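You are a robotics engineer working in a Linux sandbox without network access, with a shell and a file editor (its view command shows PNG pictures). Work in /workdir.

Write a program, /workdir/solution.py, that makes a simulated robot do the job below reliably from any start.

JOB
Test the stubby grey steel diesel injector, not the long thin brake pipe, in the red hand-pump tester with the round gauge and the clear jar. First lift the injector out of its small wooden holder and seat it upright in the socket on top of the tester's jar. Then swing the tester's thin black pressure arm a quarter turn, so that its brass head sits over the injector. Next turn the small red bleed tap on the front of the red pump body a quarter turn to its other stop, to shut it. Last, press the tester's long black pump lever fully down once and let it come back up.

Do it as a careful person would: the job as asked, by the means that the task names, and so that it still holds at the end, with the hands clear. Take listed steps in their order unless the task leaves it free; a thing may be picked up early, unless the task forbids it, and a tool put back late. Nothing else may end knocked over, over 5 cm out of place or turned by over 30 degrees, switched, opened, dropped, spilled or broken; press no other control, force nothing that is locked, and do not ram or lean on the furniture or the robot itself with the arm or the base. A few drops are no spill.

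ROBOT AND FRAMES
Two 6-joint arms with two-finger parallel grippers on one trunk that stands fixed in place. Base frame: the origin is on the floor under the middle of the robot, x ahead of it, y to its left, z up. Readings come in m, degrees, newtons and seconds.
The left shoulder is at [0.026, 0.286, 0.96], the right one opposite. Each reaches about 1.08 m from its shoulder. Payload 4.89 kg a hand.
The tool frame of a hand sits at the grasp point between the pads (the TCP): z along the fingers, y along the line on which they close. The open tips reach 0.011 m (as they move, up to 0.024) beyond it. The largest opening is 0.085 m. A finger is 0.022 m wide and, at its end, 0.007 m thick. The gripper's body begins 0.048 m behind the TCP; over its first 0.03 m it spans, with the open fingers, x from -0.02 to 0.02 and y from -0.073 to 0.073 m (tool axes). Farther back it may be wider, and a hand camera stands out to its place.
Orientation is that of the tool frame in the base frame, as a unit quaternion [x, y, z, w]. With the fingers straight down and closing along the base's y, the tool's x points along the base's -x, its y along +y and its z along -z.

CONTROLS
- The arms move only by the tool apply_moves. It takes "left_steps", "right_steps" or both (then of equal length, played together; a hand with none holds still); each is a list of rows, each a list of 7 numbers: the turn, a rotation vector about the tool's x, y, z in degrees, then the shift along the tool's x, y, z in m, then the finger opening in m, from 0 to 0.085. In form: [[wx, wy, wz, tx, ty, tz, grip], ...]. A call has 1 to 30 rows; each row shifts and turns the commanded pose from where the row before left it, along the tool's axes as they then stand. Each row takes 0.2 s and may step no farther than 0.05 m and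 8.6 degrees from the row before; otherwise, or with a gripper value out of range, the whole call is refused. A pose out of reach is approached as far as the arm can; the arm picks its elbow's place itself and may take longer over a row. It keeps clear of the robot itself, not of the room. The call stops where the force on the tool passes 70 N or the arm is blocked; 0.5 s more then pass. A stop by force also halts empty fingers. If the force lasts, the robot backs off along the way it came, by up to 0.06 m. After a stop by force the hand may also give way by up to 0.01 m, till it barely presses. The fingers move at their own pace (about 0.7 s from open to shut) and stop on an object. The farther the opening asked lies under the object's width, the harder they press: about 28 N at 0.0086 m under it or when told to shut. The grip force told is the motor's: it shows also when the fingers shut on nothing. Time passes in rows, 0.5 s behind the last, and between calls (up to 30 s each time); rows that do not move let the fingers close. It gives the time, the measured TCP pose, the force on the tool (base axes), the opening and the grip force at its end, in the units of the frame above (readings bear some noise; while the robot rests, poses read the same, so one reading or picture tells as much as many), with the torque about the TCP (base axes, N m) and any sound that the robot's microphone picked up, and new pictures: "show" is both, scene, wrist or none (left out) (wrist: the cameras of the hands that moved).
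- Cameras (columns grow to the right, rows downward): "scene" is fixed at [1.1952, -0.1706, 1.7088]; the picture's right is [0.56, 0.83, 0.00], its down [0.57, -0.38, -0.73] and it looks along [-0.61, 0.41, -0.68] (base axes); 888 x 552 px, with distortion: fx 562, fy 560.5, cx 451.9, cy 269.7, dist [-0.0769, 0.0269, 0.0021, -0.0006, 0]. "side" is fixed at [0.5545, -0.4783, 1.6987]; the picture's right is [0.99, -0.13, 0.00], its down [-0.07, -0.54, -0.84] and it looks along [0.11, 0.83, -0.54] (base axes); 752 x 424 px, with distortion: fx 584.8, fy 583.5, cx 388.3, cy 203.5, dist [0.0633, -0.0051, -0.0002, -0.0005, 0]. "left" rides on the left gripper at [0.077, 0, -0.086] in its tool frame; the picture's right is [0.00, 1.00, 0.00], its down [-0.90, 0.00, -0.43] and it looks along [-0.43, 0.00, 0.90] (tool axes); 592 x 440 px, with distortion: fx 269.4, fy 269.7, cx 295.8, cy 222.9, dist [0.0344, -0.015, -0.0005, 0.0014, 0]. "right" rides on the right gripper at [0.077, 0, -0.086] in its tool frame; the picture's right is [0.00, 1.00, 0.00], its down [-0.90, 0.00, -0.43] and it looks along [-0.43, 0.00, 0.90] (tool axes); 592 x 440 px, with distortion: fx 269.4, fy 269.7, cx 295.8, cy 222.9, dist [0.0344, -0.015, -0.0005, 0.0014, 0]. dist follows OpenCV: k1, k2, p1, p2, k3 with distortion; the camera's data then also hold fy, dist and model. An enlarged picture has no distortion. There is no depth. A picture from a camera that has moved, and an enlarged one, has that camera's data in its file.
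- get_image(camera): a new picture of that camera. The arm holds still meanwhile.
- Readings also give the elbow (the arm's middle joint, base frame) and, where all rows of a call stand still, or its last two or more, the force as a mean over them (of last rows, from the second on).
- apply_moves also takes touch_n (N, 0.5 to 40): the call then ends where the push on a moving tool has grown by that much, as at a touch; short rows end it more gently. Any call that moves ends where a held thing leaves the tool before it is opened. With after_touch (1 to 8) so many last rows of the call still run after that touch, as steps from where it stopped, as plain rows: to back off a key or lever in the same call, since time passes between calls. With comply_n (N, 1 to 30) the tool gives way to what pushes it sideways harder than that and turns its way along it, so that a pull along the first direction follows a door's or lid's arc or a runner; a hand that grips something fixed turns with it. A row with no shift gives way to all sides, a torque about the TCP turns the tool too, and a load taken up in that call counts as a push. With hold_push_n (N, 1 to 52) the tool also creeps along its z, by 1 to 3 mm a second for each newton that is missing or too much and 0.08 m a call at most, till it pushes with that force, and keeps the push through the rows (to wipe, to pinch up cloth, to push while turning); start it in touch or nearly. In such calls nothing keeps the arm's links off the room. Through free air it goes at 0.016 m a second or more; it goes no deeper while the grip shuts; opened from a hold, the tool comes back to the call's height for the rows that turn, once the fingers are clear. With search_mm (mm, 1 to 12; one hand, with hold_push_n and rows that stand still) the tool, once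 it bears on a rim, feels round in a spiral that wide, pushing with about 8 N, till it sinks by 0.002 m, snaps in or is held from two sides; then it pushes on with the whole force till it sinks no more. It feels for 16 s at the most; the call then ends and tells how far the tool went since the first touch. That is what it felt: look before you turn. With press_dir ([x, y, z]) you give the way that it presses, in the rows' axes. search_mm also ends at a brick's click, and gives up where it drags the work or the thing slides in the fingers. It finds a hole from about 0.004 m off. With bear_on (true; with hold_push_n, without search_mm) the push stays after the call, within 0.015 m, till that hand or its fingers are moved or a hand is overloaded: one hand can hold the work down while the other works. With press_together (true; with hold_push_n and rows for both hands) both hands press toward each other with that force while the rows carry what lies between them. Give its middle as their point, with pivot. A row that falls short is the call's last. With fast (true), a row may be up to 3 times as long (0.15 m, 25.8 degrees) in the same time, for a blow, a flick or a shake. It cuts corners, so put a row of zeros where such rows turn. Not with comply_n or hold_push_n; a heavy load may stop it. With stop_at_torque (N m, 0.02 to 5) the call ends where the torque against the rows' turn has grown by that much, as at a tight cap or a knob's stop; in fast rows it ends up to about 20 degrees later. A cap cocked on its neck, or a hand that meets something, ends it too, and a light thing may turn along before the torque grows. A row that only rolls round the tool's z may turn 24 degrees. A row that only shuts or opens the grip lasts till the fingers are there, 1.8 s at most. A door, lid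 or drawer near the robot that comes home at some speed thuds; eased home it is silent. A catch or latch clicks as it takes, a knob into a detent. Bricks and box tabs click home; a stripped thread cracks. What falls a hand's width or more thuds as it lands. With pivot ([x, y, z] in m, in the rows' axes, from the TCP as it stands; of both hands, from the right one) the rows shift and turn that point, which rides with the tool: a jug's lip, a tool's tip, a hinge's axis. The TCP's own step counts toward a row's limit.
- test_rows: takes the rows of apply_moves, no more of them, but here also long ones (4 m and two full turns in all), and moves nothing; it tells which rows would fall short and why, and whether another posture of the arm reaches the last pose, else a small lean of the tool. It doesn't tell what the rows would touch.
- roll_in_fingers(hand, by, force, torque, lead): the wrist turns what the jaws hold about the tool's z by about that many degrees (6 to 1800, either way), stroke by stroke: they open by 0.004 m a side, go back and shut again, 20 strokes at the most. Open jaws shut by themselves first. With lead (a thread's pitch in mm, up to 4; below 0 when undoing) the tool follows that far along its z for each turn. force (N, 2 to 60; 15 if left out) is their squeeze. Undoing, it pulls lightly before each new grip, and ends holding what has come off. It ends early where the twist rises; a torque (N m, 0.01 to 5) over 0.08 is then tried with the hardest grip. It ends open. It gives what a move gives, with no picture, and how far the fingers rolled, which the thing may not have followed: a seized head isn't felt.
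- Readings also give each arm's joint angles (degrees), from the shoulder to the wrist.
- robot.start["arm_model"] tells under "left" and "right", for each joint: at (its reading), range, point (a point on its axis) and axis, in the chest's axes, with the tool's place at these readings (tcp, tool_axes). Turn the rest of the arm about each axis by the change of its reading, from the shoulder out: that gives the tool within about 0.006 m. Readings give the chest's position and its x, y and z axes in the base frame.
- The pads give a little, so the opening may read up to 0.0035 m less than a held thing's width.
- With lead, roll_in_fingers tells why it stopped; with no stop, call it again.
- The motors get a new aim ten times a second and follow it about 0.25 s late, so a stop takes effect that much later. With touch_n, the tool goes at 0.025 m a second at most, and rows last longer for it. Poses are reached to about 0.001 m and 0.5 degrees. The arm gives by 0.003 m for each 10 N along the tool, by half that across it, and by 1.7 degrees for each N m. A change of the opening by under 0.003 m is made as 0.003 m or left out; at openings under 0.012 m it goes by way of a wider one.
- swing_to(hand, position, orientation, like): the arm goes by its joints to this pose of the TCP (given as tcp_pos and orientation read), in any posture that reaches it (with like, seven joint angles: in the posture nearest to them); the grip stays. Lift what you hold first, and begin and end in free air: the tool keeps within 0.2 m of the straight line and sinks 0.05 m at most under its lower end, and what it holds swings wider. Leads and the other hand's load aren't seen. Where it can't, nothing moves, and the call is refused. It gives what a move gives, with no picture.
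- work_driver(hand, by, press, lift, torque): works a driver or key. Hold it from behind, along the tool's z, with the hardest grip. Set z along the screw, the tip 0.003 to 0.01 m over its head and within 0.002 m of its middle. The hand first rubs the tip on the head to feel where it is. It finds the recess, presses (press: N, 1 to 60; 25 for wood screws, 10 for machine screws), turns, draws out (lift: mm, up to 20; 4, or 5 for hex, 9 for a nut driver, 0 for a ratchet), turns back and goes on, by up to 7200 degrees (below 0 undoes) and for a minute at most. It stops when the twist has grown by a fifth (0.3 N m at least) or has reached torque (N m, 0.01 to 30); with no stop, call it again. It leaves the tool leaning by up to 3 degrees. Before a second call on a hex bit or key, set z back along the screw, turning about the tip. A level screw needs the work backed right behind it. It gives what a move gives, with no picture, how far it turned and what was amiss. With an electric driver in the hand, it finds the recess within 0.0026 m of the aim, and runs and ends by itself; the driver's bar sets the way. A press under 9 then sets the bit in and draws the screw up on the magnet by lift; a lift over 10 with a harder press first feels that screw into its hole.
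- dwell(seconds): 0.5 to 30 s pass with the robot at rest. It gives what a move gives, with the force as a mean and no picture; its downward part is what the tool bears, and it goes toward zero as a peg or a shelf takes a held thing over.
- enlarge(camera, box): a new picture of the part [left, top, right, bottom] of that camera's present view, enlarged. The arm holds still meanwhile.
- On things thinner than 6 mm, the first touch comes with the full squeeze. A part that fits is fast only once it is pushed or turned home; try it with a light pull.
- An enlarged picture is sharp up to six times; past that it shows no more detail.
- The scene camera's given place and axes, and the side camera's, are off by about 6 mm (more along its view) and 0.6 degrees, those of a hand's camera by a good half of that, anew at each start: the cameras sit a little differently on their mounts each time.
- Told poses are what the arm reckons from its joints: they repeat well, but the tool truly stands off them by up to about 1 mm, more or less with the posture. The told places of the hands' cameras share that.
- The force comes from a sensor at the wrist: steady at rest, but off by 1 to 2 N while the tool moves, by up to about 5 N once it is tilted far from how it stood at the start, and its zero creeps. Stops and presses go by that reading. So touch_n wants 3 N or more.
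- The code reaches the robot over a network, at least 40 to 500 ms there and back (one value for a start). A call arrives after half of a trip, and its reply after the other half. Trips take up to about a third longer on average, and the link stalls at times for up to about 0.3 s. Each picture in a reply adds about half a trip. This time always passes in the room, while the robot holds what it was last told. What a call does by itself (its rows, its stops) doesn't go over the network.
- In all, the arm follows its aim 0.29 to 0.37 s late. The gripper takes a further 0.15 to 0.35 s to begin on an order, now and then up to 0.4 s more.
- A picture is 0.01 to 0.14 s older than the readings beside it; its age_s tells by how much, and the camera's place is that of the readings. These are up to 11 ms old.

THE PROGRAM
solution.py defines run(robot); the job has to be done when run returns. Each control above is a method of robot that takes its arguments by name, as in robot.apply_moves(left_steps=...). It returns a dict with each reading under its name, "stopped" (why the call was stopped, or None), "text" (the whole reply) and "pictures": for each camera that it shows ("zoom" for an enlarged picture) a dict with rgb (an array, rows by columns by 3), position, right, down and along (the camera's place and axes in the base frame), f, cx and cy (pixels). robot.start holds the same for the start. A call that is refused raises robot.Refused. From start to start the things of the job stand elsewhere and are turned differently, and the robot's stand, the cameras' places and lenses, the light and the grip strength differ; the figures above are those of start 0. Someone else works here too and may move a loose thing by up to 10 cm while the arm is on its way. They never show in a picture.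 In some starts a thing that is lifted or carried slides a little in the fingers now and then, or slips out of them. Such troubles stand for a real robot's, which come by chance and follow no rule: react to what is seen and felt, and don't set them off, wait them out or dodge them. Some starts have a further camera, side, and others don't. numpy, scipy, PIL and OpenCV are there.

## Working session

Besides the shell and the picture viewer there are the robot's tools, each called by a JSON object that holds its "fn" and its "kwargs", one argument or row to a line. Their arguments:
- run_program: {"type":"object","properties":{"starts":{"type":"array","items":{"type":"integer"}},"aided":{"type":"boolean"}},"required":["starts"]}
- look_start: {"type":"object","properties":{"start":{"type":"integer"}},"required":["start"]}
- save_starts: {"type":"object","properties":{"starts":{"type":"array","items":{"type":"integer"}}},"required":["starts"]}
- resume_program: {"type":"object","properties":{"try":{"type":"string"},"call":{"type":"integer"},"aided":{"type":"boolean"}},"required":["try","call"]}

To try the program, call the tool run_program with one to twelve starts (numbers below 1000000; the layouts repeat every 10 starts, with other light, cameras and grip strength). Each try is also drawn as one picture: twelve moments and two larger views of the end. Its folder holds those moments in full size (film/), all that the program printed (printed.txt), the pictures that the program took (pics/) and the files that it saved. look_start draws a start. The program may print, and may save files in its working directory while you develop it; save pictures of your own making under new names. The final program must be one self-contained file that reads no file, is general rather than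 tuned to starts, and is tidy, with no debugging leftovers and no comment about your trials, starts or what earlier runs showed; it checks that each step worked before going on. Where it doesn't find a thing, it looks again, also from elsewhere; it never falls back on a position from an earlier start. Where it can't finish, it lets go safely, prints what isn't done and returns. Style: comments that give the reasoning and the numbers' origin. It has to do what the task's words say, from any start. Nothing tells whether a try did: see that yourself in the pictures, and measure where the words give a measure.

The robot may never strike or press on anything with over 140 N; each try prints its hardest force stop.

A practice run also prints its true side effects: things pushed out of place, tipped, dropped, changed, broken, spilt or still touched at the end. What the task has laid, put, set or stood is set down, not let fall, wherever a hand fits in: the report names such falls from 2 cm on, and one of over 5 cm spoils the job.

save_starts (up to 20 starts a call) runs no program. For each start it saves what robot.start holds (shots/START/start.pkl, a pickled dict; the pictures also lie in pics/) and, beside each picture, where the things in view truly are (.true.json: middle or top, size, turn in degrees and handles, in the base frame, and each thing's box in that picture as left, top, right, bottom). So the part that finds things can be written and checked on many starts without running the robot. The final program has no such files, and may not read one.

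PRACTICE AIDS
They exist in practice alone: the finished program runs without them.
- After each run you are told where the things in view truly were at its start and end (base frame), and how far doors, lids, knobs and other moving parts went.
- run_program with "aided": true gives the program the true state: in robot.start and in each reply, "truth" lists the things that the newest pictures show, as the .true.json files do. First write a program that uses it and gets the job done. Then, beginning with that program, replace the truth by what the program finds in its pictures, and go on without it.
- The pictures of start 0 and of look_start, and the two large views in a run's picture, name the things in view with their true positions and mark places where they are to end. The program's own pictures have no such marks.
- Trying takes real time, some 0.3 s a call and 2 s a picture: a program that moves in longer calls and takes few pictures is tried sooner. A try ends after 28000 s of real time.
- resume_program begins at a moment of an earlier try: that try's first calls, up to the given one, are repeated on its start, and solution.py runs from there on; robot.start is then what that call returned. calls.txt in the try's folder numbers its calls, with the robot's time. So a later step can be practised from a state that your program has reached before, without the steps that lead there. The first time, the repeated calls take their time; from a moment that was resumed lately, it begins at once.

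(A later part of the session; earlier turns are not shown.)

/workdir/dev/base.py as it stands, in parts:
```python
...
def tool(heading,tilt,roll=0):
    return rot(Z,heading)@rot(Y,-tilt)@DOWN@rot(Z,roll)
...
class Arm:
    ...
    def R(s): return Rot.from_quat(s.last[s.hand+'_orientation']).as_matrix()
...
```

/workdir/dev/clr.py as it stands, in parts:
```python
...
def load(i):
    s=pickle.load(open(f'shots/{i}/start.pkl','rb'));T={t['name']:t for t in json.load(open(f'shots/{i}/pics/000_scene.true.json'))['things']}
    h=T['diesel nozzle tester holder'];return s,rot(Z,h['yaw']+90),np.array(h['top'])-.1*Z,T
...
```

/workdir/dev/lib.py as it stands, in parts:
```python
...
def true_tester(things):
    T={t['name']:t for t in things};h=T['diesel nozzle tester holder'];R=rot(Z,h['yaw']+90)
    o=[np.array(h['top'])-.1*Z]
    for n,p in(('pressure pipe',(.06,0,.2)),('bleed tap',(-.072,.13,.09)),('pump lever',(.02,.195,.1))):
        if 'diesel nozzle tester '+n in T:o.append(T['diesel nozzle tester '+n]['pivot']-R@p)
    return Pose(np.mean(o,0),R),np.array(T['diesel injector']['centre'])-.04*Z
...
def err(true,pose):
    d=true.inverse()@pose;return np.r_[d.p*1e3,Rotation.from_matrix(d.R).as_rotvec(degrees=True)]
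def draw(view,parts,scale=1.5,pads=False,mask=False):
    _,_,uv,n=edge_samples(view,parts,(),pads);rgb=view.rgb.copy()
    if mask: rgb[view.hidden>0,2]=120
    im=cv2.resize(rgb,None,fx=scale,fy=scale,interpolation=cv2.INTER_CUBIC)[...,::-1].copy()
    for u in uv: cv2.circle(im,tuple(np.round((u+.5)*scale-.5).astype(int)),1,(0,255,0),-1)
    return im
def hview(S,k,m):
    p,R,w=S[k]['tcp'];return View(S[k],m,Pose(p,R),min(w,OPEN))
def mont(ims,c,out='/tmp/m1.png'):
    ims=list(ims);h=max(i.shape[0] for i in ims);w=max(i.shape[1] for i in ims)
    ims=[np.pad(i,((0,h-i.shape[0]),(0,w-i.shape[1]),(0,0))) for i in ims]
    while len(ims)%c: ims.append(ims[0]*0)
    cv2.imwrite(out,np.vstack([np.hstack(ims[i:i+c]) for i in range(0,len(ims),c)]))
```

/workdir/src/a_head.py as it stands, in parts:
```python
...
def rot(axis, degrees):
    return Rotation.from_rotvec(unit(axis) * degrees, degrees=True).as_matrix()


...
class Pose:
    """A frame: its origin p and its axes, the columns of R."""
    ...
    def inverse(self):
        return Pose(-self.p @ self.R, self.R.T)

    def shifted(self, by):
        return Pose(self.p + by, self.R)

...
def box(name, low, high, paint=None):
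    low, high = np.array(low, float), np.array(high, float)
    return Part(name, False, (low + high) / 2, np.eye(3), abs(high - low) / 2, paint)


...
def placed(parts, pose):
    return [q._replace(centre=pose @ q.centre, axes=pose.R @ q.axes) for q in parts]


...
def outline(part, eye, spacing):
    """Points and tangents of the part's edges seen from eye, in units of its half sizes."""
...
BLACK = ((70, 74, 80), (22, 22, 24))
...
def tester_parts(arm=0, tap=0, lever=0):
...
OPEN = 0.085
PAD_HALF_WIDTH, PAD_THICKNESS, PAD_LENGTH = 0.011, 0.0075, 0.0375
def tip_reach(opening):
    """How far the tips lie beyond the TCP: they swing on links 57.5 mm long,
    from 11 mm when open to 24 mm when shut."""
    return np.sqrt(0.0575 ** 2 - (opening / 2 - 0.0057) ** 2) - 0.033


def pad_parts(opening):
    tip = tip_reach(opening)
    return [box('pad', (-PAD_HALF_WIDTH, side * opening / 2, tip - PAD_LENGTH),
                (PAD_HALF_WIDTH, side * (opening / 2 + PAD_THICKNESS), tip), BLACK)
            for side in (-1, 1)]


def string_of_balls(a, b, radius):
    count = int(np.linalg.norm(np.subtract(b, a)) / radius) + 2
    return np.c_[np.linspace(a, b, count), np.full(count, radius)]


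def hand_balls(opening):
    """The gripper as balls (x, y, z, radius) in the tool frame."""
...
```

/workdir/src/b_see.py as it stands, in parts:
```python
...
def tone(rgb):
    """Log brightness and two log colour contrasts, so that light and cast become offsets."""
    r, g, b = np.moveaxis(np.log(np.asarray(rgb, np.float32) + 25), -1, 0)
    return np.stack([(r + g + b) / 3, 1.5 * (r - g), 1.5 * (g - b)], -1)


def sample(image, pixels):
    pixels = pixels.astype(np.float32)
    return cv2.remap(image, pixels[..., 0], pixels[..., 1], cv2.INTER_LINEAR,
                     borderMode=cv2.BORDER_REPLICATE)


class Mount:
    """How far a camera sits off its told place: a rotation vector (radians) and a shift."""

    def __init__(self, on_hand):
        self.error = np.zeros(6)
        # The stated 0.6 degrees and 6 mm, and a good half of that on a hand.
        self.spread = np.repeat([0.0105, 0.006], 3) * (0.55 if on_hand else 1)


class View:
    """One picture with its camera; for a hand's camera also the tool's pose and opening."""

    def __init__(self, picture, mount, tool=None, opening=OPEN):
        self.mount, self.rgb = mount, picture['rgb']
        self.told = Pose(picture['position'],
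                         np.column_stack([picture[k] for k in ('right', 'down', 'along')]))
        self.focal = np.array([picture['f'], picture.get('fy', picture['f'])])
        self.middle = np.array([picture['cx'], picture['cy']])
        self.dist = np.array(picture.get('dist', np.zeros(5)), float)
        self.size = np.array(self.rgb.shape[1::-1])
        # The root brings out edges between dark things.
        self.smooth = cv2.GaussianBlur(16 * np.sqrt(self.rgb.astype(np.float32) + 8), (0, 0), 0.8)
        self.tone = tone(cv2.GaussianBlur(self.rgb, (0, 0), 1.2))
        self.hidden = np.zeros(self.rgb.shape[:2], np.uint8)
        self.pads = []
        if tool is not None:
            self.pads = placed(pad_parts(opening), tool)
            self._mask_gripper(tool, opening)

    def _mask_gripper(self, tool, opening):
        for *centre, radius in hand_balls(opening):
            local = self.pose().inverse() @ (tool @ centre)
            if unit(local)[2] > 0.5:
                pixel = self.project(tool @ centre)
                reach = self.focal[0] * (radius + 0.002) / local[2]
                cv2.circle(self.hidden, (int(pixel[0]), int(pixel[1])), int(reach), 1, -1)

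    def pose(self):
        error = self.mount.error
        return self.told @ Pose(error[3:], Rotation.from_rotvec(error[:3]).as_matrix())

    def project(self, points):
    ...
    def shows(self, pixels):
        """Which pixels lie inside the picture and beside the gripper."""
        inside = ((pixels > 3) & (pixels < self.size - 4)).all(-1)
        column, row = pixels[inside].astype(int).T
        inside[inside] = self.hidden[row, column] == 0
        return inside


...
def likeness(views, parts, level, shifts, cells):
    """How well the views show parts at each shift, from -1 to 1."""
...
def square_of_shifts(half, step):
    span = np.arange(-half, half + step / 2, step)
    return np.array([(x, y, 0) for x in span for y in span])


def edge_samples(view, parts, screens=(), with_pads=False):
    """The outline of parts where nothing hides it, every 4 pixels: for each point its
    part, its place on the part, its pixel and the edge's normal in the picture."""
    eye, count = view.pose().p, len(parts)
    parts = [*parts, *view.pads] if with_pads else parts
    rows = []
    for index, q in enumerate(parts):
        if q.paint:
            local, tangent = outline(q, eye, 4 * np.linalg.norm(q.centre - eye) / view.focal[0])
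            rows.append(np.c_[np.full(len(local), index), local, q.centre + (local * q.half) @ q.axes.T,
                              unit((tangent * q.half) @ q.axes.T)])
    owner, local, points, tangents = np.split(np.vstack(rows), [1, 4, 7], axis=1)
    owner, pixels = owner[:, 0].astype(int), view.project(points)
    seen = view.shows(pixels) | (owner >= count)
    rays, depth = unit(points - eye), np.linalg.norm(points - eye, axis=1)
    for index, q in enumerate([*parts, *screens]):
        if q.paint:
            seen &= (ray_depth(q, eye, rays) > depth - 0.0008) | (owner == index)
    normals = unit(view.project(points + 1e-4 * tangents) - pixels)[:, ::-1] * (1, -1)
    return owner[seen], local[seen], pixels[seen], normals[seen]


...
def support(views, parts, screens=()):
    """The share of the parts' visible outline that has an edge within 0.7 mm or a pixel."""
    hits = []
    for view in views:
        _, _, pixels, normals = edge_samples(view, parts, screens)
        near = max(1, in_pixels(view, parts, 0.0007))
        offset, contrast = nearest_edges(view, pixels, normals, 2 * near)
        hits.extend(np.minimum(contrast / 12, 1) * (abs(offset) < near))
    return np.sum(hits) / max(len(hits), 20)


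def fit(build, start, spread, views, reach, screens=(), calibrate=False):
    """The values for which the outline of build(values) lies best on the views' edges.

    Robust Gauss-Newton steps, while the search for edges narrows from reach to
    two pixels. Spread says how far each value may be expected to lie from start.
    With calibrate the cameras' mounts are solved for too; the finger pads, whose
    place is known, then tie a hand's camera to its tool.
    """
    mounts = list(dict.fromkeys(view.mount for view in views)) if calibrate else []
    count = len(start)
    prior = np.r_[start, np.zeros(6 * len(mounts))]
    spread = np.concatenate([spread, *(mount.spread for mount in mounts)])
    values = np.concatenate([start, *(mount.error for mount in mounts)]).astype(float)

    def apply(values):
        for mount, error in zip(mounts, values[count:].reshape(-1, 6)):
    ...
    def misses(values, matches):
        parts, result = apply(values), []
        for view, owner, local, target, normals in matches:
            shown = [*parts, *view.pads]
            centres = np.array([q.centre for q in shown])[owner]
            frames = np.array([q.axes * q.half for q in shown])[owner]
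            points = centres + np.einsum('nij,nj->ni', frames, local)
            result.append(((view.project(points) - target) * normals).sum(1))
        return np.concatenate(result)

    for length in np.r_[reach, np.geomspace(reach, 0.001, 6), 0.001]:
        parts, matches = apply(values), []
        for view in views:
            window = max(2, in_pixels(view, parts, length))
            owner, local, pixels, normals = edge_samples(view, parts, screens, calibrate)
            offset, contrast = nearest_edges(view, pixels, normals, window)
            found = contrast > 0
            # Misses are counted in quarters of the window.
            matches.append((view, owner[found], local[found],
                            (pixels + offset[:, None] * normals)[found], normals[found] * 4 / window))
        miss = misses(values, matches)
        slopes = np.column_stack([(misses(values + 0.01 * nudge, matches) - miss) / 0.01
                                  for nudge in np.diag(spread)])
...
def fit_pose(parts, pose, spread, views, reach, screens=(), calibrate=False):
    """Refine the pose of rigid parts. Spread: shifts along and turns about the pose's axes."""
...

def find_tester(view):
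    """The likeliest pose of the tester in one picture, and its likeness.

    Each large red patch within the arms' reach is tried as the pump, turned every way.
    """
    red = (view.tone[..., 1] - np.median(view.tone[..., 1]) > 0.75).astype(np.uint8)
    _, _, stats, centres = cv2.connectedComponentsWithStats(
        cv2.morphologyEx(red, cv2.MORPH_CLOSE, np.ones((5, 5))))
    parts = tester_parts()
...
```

View /tmp/m1.png

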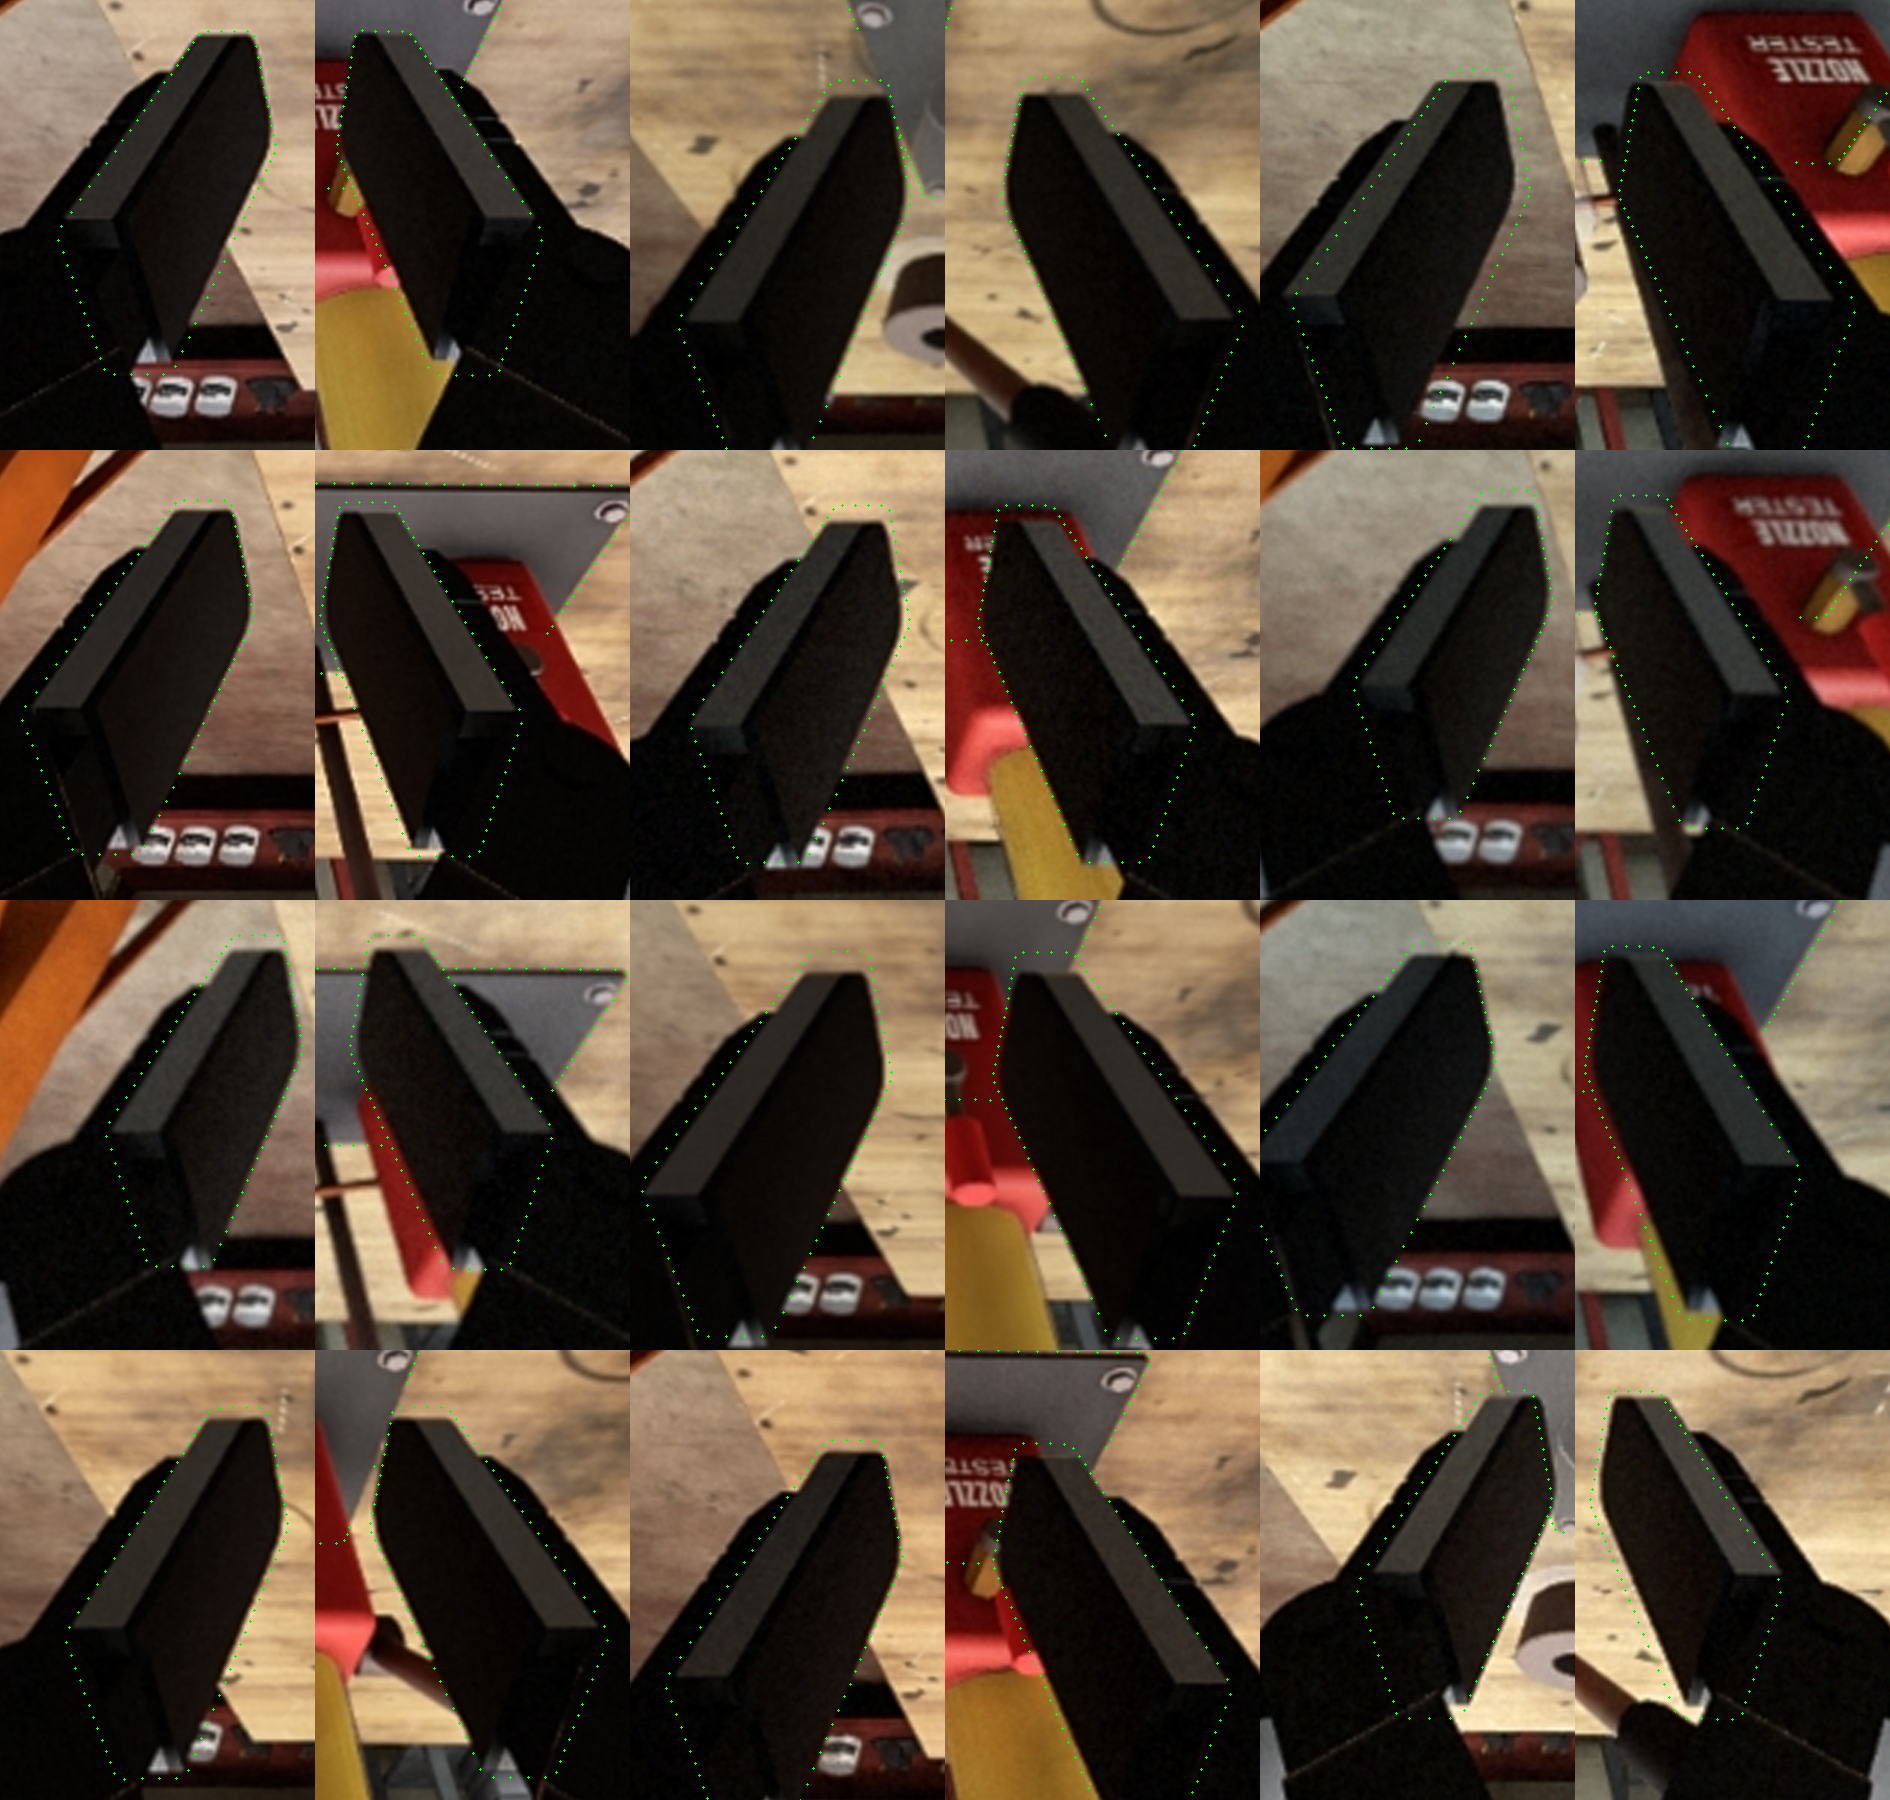

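```bash
cd /workdir && python - <<'EOF'
s=open('src/b_see.py').read()
new='''def align_on_pads(views):
    """A first guess at a hand camera's mount: the shift that puts the pads' outline where
    the pictures turn from black inside it to bright outside."""
    shifts = np.array(list(product(np.arange(-0.012, 0.0121, 0.0015), repeat=3)))
    scores = np.zeros(len(shifts))
    for view in views:
        view.mount.error = np.zeros(6)
        brightness = np.ascontiguousarray(view.tone[..., 0])
        for pad, side in product(view.pads, (-1, 1)):
            local, _ = outline(pad, view.told.p, 0.002)
            points = pad.centre + (local * (pad.half + side * 0.001)) @ pad.axes.T
            scores += side * sample(brightness, view.project(points - (shifts @ view.told.R.T)[:, None])).sum(1)
    views[0].mount.error = np.r_[0, 0, 0, shifts[scores.argmax()]]


def find_tester(view):'''
s=s.replace('def find_tester(view):',new)
open('src/b_see.py','w').write(s)
EOF
cd dev && cat > t4.py <<'EOF'
from lib import *
ims=[];M={};out=[]
for i in range(1,13):
    S=pickle.load(open(f'../runs/007_start{i}/e.pkl','rb'));T,foot=true_tester(S['start']['truth'])
    m=Mount(True);V=[hview(S,k,m) for k in('A','B','C0','C','via','up')]
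    t=time.time();align_on_pads(V[:2]);print(i,(m.error[3:]*1e3).round(1),f'{time.time()-t:.1f}',end=' ')
    for v in V:v.pads=[]
    for r in(.012,.004,.002):p=fit_pose(tester_parts(),T,[1e-5]*3+[.001]*3,V,r,calibrate=True)
    M[i]=m.error.copy()
    print('mount',np.degrees(m.error[:3]).round(2),(m.error[3:]*1e3).round(1),end=' pads: ')
    row=[]
    for k in('A','C0','D'):
        v=hview(S,k,m);v.hidden[:]=0;p,R,w=S[k]['tcp'];w=min(w,OPEN)
        def b(x):
            tip=tip_reach(w)+x[2]
            return placed([box('pad',(-.011+x[0],s*(w/2+x[3])+x[1],tip-.0375),(.011+x[0],s*(w/2+.0075+x[4])+x[1],tip),BLACK) for s in(-1,1)],Pose(p,R))
        x=fit(b,[0,0,-.001,0,0],[.002]*5,[v],.003);print((x*1e3).round(1),end=' ');row.append(x*1e3)
    out.append(row);print(flush=True)
print(np.mean(out,0),np.std(out,0));pickle.dump(M,open('mounts.pkl','wb'))
EOF
python t4.py
```

```text
1 [ 1.5  4.5 -0. ] 0.2 mount [-0.1  -0.12 -0.01] [ 1.   1.1 -2.1] pads: [-1.7 -0.2  4.1  1.7  1.5] [ 1.3 -0.   1.   0.4 -0.7] [ 0.8 -0.3  0.9  0.1 -0.9] 
2 [-1.5 -4.5  9. ] 0.2 mount [-0.5   0.01  0.26] [-1.8 -5.9  4.2] pads: [-2.3  0.2  2.3  1.5  1. ] [ 0.2 -0.1  0.2  0.4 -0.9] [ 0.9 -0.  -0.1 -0.1 -1.6] 
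3 [ 1.5 -1.5  7.5] 0.2 mount [ 0.56  0.22 -0.15] [-0.9 -2.4  3.2] pads: [-1.6 -1.4  1.9  1.3  0.9] [ 0.1 -1.6  0.4  0.4 -0.3] [ 1.9 -1.6 -1.3 -0.2 -1.6] 
4 [3.  1.5 1.5] 0.2 mount [-0.11  0.23 -0.33] [ 3.1 -1.9 -1.2] pads: [-1.9 -0.2  1.8  1.2  0.7] [ 1.6  0.2 -0.9 -0.3 -1.6] [ 0.9  0.2 -0.2  0.  -1.1] 
5 [-0.  -0.   1.5] 0.2 mount [-0.    0.08  0.02] [-0.5 -1.9 -0.6] pads: [-2.1 -0.3  1.4  1.3  0.7] [-2.7 -0.3  2.8  1.8  1.6] [-2.  -0.2  2.9  0.8  0.1] 
6 [ 1.5 -4.5 10.5] 0.2 mount [-0.07 -0.25 -0.36] [ 1.2 -0.7 -7.1] pads: [-0.3 -0.3  0.6  0.6 -0.4] [-0.2  0.  -0.3  0.2 -0.7] [ 2.2  0.  -3.  -0.4 -1.8] 
7 [-1.5  1.5 -1.5] 0.2 mount [ 0.06 -0.25  0.1 ] [-1.5  0.1 -5.8] pads: [ 0.2  0.  -0.5  0.5 -0.5] [ 0.7  0.3 -0.9  0.2 -0.8] [-0.4  0.2 -0.1  0.4 -0.5] 
8 [-0.  -0.  10.5] 0.2 mount [ 0.26 -0.01 -0.06] [ 0.  -0.5  6.5] pads: [-1.3  0.2  0.8  1.   0.3] [-0.3 -0.1 -1.   0.4 -0.6] [ 0.3 -0.1 -0.2  0.  -1.2] 
9 [4.5 3.  4.5] 0.2 mount [-0.09  0.07 -0.33] [ 4.2 -0.4  3.8] pads: [ 0.2 -0.1  0.7  0.6 -0.2] [ 2.1  0.6 -1.8 -0.3 -1.7] [ 3.   0.3 -2.9 -0.6 -2.3] 
10 [-1.5 -0.   4.5] 0.2 mount [-0.23  0.23  0.  ] [-3.4 -2.7  2.6] pads: [-1.9 -0.7  3.1  1.5  1.1] [ 0.3 -0.2  0.8  0.5 -0.6] [ 0.6 -0.5  0.7  0.1 -1.1] 
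11 [-1.5 -4.5  7.5] 0.2 mount [ 0.53  0.05 -0.3 ] [-1.1 -5.2  3.3] pads: [ 0.5  0.4  0.1  0.3 -0.8] [ 0.7  0.3  0.1  0.2 -0.8] [ 1.8  0.7 -1.  -0.2 -1.6] 
12 [-0.  -4.5  7.5] 0.2 mount [-0.21  0.22 -0.15] [ -0.4  -1.5 -10.5] pads: [-0.2  0.6  1.9  0.7 -0.1] [ 0.5  1.   1.5  0.5 -0.4] [ 2.7  1.1 -1.9 -0.6 -2. ] 
[[-1.03 -0.14  1.51  1.02  0.35]
 [ 0.34  0.01  0.16  0.36 -0.64]
 [ 1.05 -0.02 -0.5  -0.07 -1.3 ]] [[0.97 0.51 1.22 0.45 0.71]
 [1.16 0.6  1.22 0.51 0.78]
 [1.33 0.62 1.6  0.39 0.64]]
```

```bash
cd /workdir && python - <<'EOF'
s=open('src/a_head.py').read()
old=s[s.index('def pad_parts'):s.index('def string_of_balls')]
new='''def pad_parts(opening):
    tip = tip_reach(opening)
    pad = box('pad', (-PAD_HALF_WIDTH, opening / 2, tip - PAD_LENGTH),
              (PAD_HALF_WIDTH, opening / 2 + PAD_THICKNESS, tip), BLACK)
    return [pad, *placed([pad], Pose(R=rot(Z, 180)))]


def stands_free(local):
    """Which places on a pad's outline have no black link behind them: its tip and inner face."""
    return (local[:, 2] > 0.6) | ((local[:, 2] > -0.5) & (local[:, 1] < -0.99))


'''
s=s.replace(old,new);open('src/a_head.py','w').write(s)
s=open('src/b_see.py').read()
s=s.replace("seen = view.shows(pixels) | (owner >= count)","seen = np.where(owner < count, view.shows(pixels), stands_free(local))")
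s=s.replace("points = pad.centre + (local * (pad.half + side * 0.001))","points = pad.centre + (local[stands_free(local)] * (pad.half + side * 0.001))")
open('src/b_see.py','w').write(s)
s=open('dev/t4.py').read()
s=s.replace("w=min(w,OPEN)","")
a=s.index("            return placed(");b=s.index("    out.append")
s=s[:a]+'''            pad=box('pad',(-.011,w/2+x[3],tip-.0375),(.011,w/2+.0075+x[4],tip),BLACK)
            return placed([pad,*placed([pad],Pose(R=rot(Z,180)))],Pose(p,R)@Pose((0,x[1],0)))
        es=edge_samples
        def es2(view,parts,*a):
            o,l,px,n=es(view,parts);k=stands_free(l);return o[k],l[k],px[k],n[k]
        fit.__globals__['edge_samples']=es2
        x=fit(b,[0,0,-.001,0,0],[.002]*5,[v],.003);print((x[1:]*1e3).round(1),end=' ');row.append(x*1e3)
        fit.__globals__['edge_samples']=es
'''+s[b:]
open('dev/t4.py','w').write(s)
EOF
cd dev; sed -i 's/min(w,OPEN))/w)/' lib.py; python t4.py
```

```text
1 [ 1.5  1.5 -1.5] 0.2 mount [-0.1  -0.12 -0.01] [ 1.   1.1 -2.1] pads: [-0.2  1.9  0.7 -0.2] [-0.1  2.3  0.8  0.1] [-0.4  1.4  0.4 -0.7] 
2 [-1.5 -6.   6. ] 0.1 mount [-0.5   0.01  0.26] [-1.7 -5.9  4.2] pads: [ 0.2  0.   0.3 -1.2] [-0.1  0.2  0.3 -1.2] [ 0.   0.4  0.1 -1.4] 
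3 [ 1.5 -4.5  6. ] 0.1 mount [ 0.56  0.22 -0.15] [-0.9 -2.4  3.2] pads: [-1.3  0.2  0.5 -0.8] [-1.7  0.6  0.3 -0.6] [-1.6  0.7  0.4 -0.7] 
4 [ 4.5 -3.  -0. ] 0.1 mount [-0.11  0.23 -0.33] [ 3.  -1.9 -1.2] pads: [-0.1  0.1  0.3 -1. ] [ 0.1  0.9  0.4 -0.6] [ 0.1  0.5  0.3 -0.8] 
5 [-0.  -4.5  1.5] 0.1 mount [-0.    0.08  0.02] [-0.5 -1.9 -0.5] pads: [-0.2 -1.   0.2 -1.2] [-0.3 -0.6  0.4 -0.7] [-0.3 -0.6  0.  -1.3] 
6 [ 1.5 -1.5 -6. ] 0.1 mount [-0.07 -0.25 -0.36] [ 1.2 -0.7 -7.1] pads: [-0.2  0.1  0.3 -1.3] [-0.1 -0.6 -0.1 -1.4] [-0.   0.1  0.4 -1.2] 
7 [-3.  -1.5 -4.5] 0.1 mount [ 0.06 -0.24  0.1 ] [-1.5  0.1 -5.8] pads: [ 0.  -0.3  0.5 -0.9] [ 0.3 -0.3  0.5 -0.9] [ 0.2 -0.3  0.3 -1.2] 
8 [-0. -3.  9.] 0.1 mount [ 0.26 -0.01 -0.06] [ 0.  -0.5  6.5] pads: [ 0.3 -0.6  0.3 -1.3] [-0.1 -1.   0.2 -1.3] [-0.1 -0.1  0.1 -1.4] 
9 [ 4.5 -0.   4.5] 0.1 mount [-0.09  0.07 -0.33] [ 4.2 -0.4  3.8] pads: [-0.1  1.1  0.7 -0.7] [ 0.4  0.9  0.6 -0.5] [ 0.   0.9  0.5 -1. ] 
10 [-3. -3.  3.] 0.1 mount [-0.23  0.24  0.  ] [-3.4 -2.7  2.6] pads: [-0.7  0.9  0.5 -0.6] [-0.2  1.1  0.5 -0.7] [-0.5  0.8  0.2 -1. ] 
11 [-1.5 -7.5  6. ] 0.1 mount [ 0.53  0.05 -0.3 ] [-1.1 -5.2  3.3] pads: [ 0.4  0.3  0.5 -0.7] [ 0.3  0.7  0.5 -0.7] [ 0.7  0.4  0.3 -0.9] 
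12 [-0.  -1.5 -9. ] 0.1 mount [-0.21  0.22 -0.15] [ -0.4  -1.5 -10.5] pads: [ 0.6  1.6  0.5 -0.6] [ 1.   1.9  0.6 -0.4] [ 1.1  1.5  0.3 -0.8] 
[[ 0.   -0.12  0.36  0.44 -0.88]
 [ 0.   -0.03  0.52  0.43 -0.75]
 [ 0.   -0.06  0.46  0.27 -1.04]] [[0.   0.5  0.83 0.15 0.31]
 [0.   0.59 0.97 0.22 0.4 ]
 [0.   0.63 0.61 0.12 0.26]]
```

```bash
cd /workdir/dev && cat > t5.py <<'EOF'
from lib import *
M=pickle.load(open('mounts.pkl','rb'));ims=[]
for i in (1,5,8,12):
    S=pickle.load(open(f'../runs/007_start{i}/e.pkl','rb'));m=Mount(True);m.error=M[i]
    v=hview(S,'C0',m);print(S['C0']['tcp'][2],tip_reach(S['C0']['tcp'][2]))
    im=draw(v,placed(tester_parts(),Pose())[:1],5,True);ims.append(np.hstack([im[250*5:340*5,140*5:215*5],im[250*5:340*5,375*5:450*5]]))
mont(ims,2)
EOF
python t5.py; sed -n 12,30p t4.py
```

```text
0.0853 0.011056185717785424
0.0851 0.011139862935899567
0.0852 0.011098072520236077
0.0852 0.011098072520236077
    for k in('A','C0','D'):
        v=hview(S,k,m);v.hidden[:]=0;p,R,w=S[k]['tcp'];
        def b(x):
            tip=tip_reach(w)+x[2]
            pad=box('pad',(-.011,w/2+x[3],tip-.0375),(.011,w/2+.0075+x[4],tip),BLACK)
            return placed([pad,*placed([pad],Pose(R=rot(Z,180)))],Pose(p,R)@Pose((0,x[1],0)))
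        es=edge_samples
        def es2(view,parts,*a):
            o,l,px,n=es(view,parts);k=stands_free(l);return o[k],l[k],px[k],n[k]
        fit.__globals__['edge_samples']=es2
        x=fit(b,[0,0,-.001,0,0],[.002]*5,[v],.003);print((x[1:]*1e3).round(1),end=' ');row.append(x*1e3)
        fit.__globals__['edge_samples']=es
    out.append(row);print(flush=True)
print(np.mean(out,0),np.std(out,0));pickle.dump(M,open('mounts.pkl','wb'))
```

View /tmp/m1.png

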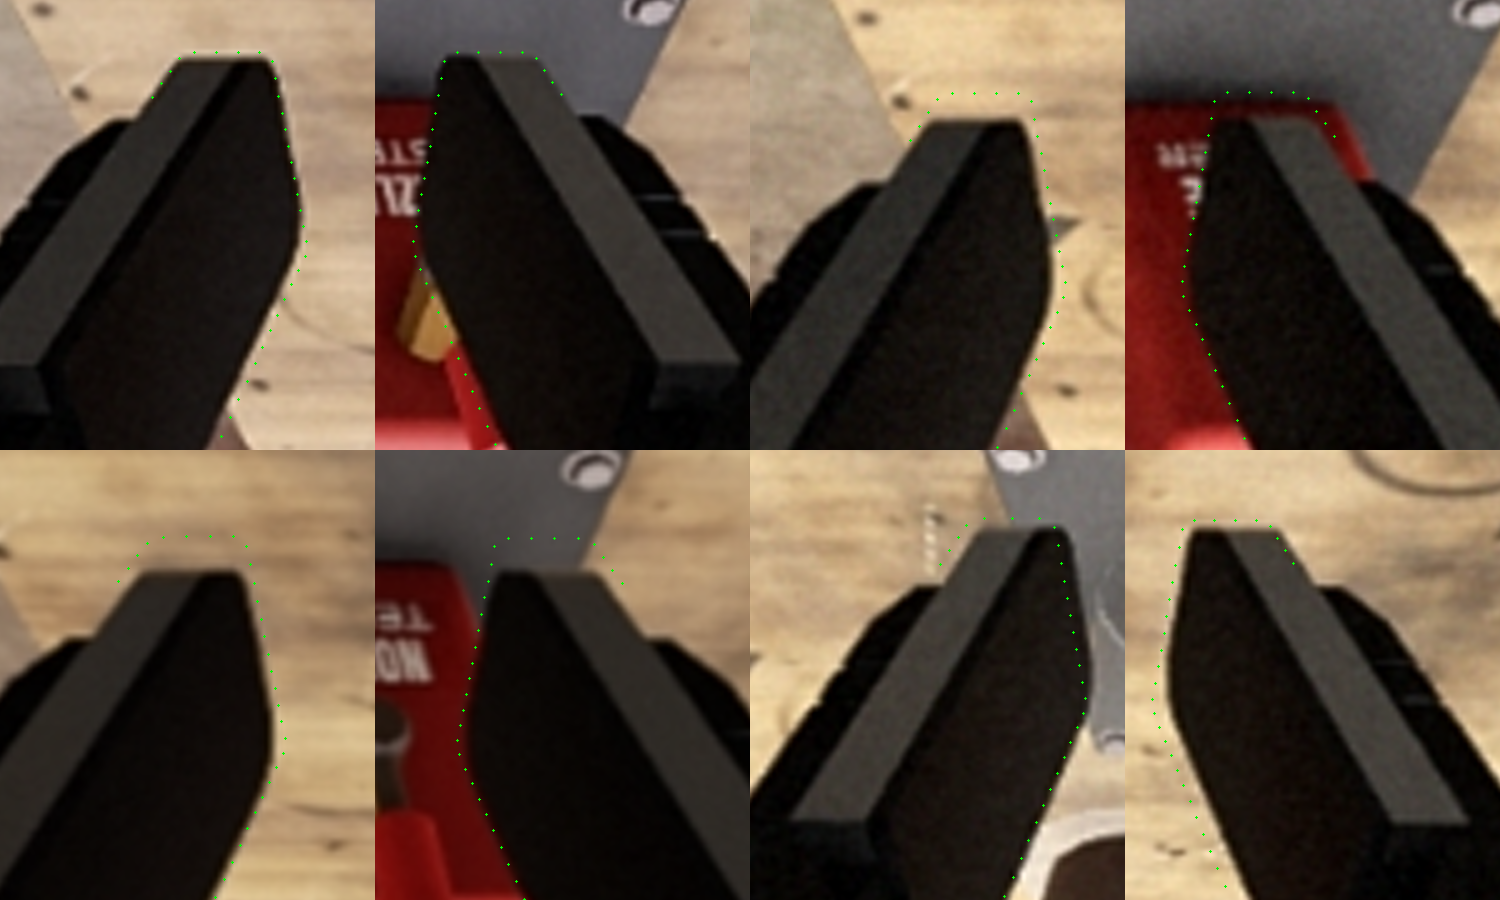

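```bash
cd /workdir && python - <<'EOF'
s=open('src/a_head.py').read()
old=s[s.index('def pad_parts'):s.index('def string_of_balls')]
new='''def pad_outline(opening):
    """The pads' edges that the hand's camera sees against the room, and their outward directions."""
    inner, outer, tip = opening / 2 + 0.0004, opening / 2 + 0.0067, tip_reach(opening)
    edges = [np.c_[np.linspace(a, b, 10), np.tile(outward, (10, 1))] for a, b, outward in (
        ((0.01, inner + 0.001, tip - 0.002), (0.01, outer - 0.001, tip - 0.002), X),  # rounded corner
        ((0.006, inner, tip), (-0.006, inner, tip), -Y),
        ((-PAD_HALF_WIDTH, inner, tip - 0.006), (-PAD_HALF_WIDTH, inner, tip - 0.026), -Y))]
    both = np.vstack([edge * (1, side, 1, 1, side, 1) for edge in edges for side in (-1, 1)])
    return both[:, :3], both[:, 3:]


'''
s=s.replace(old,new);open('src/a_head.py','w').write(s)
s=open('src/b_see.py').read()
old=s[s.index('class Mount'):s.index('class View')]
new='''class Mount:
    """How far a camera sits off its told place: a rotation vector (radians) and a shift."""

    def __init__(self, on_hand):
        self.shift, self.error = np.zeros(3), np.zeros(6)
        # The stated 0.6 degrees and 6 mm. On a hand it is a good half of the angle,
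        # and the shift is measured on the finger pads beforehand.
        self.spread = np.repeat([0.006, 0.00003] if on_hand else [0.0105, 0.006], 3)


'''
s=s.replace(old,new)
s=s.replace('''        self.pads = []
        if tool is not None:
            self.pads = placed(pad_parts(opening), tool)
            self._mask_gripper(tool, opening)
''','''        self.tool, self.opening, self.pivot = tool, opening, np.zeros(3)
        if tool is not None:
            self.pivot = self.told.inverse() @ tool.p
            self._mask_gripper(tool, opening)
''')
s=s.replace('''        error = self.mount.error
        return self.told @ Pose(error[3:], Rotation.from_rotvec(error[:3]).as_matrix())
''','''        """The corrected pose. A hand's camera turns about the TCP, which keeps the pads in place."""
        turn = Pose(self.pivot, Rotation.from_rotvec(self.mount.error[:3]).as_matrix())
        return self.told @ turn @ Pose(self.mount.shift + self.mount.error[3:] - self.pivot)
''')
s=s.replace("def edge_samples(view, parts, screens=(), with_pads=False):","def edge_samples(view, parts, screens=()):")
s=s.replace('''    eye, count = view.pose().p, len(parts)
    parts = [*parts, *view.pads] if with_pads else parts
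    rows = []
''','''    eye, rows = view.pose().p, []
''')
s=s.replace("seen = np.where(owner < count, view.shows(pixels), stands_free(local))","seen = view.shows(pixels)")
s=s.replace('''    With calibrate the cameras' mounts are solved for too; the finger pads, whose
    place is known, then tie a hand's camera to its tool.
''','''    With calibrate the cameras' mounts are solved for too.
''')
s=s.replace('''            shown = [*parts, *view.pads]
            centres = np.array([q.centre for q in shown])[owner]
            frames = np.array([q.axes * q.half for q in shown])[owner]
''','''            centres = np.array([q.centre for q in parts])[owner]
            frames = np.array([q.axes * q.half for q in parts])[owner]
''')
s=s.replace("edge_samples(view, parts, screens, calibrate)","edge_samples(view, parts, screens)")
old=s[s.index('def align_on_pads'):s.index('def find_tester')]
new='''def align_on_pads(views):
    """Tie a hand's camera to its tool: find the shift that puts the pads' outline
    where the pictures turn from black inside it to bright outside."""
    mount = views[0].mount
    mount.shift = np.zeros(3)
    for step in (0.0018, 0.0003):
        shifts = step * np.array(list(product(range(-8, 9), repeat=3)))
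        scores = np.zeros(len(shifts))
        for view, side in product(views, (-1, 1)):
            points, outward = pad_outline(view.opening)
            points = view.tool @ (points + side * max(step / 2, 0.0003) * outward)
            pixels = view.project(points - (shifts @ view.told.R.T)[:, None])
            scores += side * sample(view.smooth, pixels).sum((1, 2))
        mount.shift = mount.shift + shifts[scores.argmax()]


'''
s=s.replace(old,new)
open('src/b_see.py','w').write(s)
s=open('dev/lib.py').read()
s=s.replace("_,_,uv,n=edge_samples(view,parts,(),pads);rgb=view.rgb.copy()","_,_,uv,n=edge_samples(view,parts);rgb=view.rgb.copy()\n    if pads: uv=np.r_[uv,view.project(view.tool@pad_outline(view.opening)[0])]")
open('dev/lib.py','w').write(s)
EOF
cd dev; cat > t2.py <<'EOF'
from lib import *
ims=[];E=[];M={}
for i in range(1,13):
    S=pickle.load(open(f'../runs/007_start{i}/e.pkl','rb'));T,foot=true_tester(S['start']['truth'])
    ms=Mount(False);v=View(S['start']['pictures']['scene'],ms);sc,p=find_tester(v)
    p=fit_pose(tester_parts(),p,[.02,.02,.0001,.001,.001,5],[v],.012)
    m=Mount(True);V=[hview(S,k,m) for k in('A','B')]
    t=time.time();align_on_pads(V);V=[hview(S,k,m) for k in('A','B')]
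    sh=square_of_shifts(.04,.004);s=likeness(V[:1],placed(tester_parts(),p),p.p[2],sh,1500);p1=p.shifted(sh[s.argmax()])
    sp=[.01,.01,.005,.001,.001,2]
    p3=fit_pose(tester_parts(),p1,sp,V,.008,calibrate=True)
    V.append(hview(S,'C',m))
    p4=fit_pose(tester_parts(),p3,sp,V,.003,calibrate=True)
    V.append(hview(S,'up',m))
    p5=fit_pose(tester_parts(),p4,sp,V,.003,calibrate=True)
    p6=fit_pose(tester_parts(),p5,sp,V[-1:],.003)
    e=lambda p:err(T,p)[[0,1,2,5]].round(1)
    E.append([e(q) for q in(p3,p4,p5,p6)]);M[i]=(m.shift,m.error,p5.p,p5.R)
    print(i,e(p1),*E[-1],'mount',np.degrees(m.error[:3]).round(2),(m.shift*1e3).round(1),f'{support(V,placed(tester_parts(),p4)):.2f} {time.time()-t:.1f}s',flush=True)
print(np.mean(E,0),np.std(E,0));pickle.dump(M,open('mounts.pkl','wb'))
EOF
python t2.py
```

```text
1 [-1.7  1.6 -0.1  0.4] [ 0.9  0.1  1.5 -0.2] [ 0.8 -0.1  1.5 -0.2] [ 0.1  0.5  1.4 -0.2] [-0.4  0.6  1.3 -0.2] mount [-0.16 -0.07  0.06] [ 0.9  2.4 -3.3] 0.68 1.6s
2 [-3.7  1.3 -0.  -0.3] [ 0.1 -0.7 -0.1 -0.1] [ 0.2 -0.8  0.  -0.1] [-0.2 -0.2  0.2  0.1] [-0.8 -0.1  0.3 -0. ] mount [-0.55 -0.01  0.27] [-2.1 -5.1  3. ] 0.63 1.6s
3 [ 6.   0.1 -0.1 -0.2] [-0.   0.7 -0.3 -0.1] [-0.1  1.  -0.4 -0.1] [0.1 1.4 0.  0. ] [-0.1  1.4  0.2  0. ] mount [ 0.56  0.16 -0.19] [ 1.2 -3.3  3.3] 0.67 1.6s
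4 [-1.6  0.3 -0.2 -0.2] [ 0.5 -0.3  0.1 -0.2] [ 0.5 -0.3  0.2 -0.1] [ 0.1  0.2  0.3 -0.1] [-0.4  0.2  0.4 -0. ] mount [-0.14  0.18 -0.28] [ 3.9 -1.5 -1.8] 0.73 1.6s
5 [0.2 1.4 0.  0.3] [ 0.9  1.  -0.5  0.1] [ 1.   1.  -0.4  0.1] [ 0.1  0.5 -0.8 -0. ] [-0.   0.4 -0.8 -0.1] mount [-0.01  0.11  0.01] [ 0.  -2.4  0. ] 0.70 1.7s
6 [-0.5  0.7 -0.1 -0.2] [ 0.2 -0.1 -0.3  0. ] [ 0.4 -0.2  0.   0.1] [-0.4 -0.2  0.2  0.1] [-0.6 -0.3  0.5  0.1] mount [-0.09 -0.29 -0.36] [ 0.9 -0.6 -7.8] 0.66 1.8s
7 [ 0.7  0.4 -0.1 -0.1] [ 0.6 -0.1 -0.7 -0. ] [ 0.5 -0.2 -0.7 -0. ] [-0.2 -0.3 -0.4 -0.1] [-0.6 -0.4 -0.1 -0.1] mount [ 0.08 -0.24  0.13] [-2.4 -0.3 -5.7] 0.70 1.2s
8 [ 1.9 -0.8  0.1 -0.2] [ 0.7  0.2 -0.7 -0.1] [ 0.4  0.2 -0.7 -0.2] [-0.4  0.1 -0.5 -0.2] [-0.7  0.1 -0.4 -0.2] mount [ 0.27 -0.02  0.  ] [ 0.  -1.5  6.6] 0.72 1.7s
9 [ 3.1  0.6 -0.   0.3] [ 0.7  0.1  0.2 -0.1] [1.  0.2 0.3 0. ] [-0.2  0.   0.5 -0.1] [-0.6 -0.   0.8 -0.1] mount [-0.06  0.06 -0.28] [4.5 0.3 3.3] 0.67 1.7s
10 [-0.5 -2.8  0.  -0.5] [ 0.1  0.4  0.6 -0.2] [ 0.1  0.4  0.6 -0.3] [-0.2  0.9  0.6 -0.1] [-0.4  1.1  0.5 -0.2] mount [-0.23  0.23  0.02] [-2.1 -1.8  1.8] 0.67 1.7s
11 [ 2.4 -2.1  0.  -0.3] [ 0.7 -0.2  0.1 -0. ] [ 0.5 -0.2  0.1 -0.1] [ 0.1 -0.2  0.1 -0.1] [-0.1 -0.2  0.1 -0.2] mount [ 0.49  0.09 -0.24] [-1.2 -6.   3.6] 0.76 1.8s
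12 [-1.8 -1.6  0.2  0.3] [-0.1 -1.3  0.5 -0.2] [-0.  -1.3  0.5 -0.2] [-0.  -0.9  1.  -0. ] [-0.5 -0.9  1.5 -0. ] mount [-0.23  0.2  -0.15] [ -0.6  -0.3 -11.7] 0.71 1.7s
[[ 0.44 -0.02  0.03 -0.09]
 [ 0.44 -0.02  0.08 -0.09]
 [-0.09  0.15  0.22 -0.06]
 [-0.43  0.16  0.36 -0.08]] [[0.35 0.58 0.6  0.1 ]
 [0.35 0.63 0.59 0.12]
 [0.19 0.58 0.59 0.1 ]
 [0.24 0.62 0.62 0.1 ]]
```

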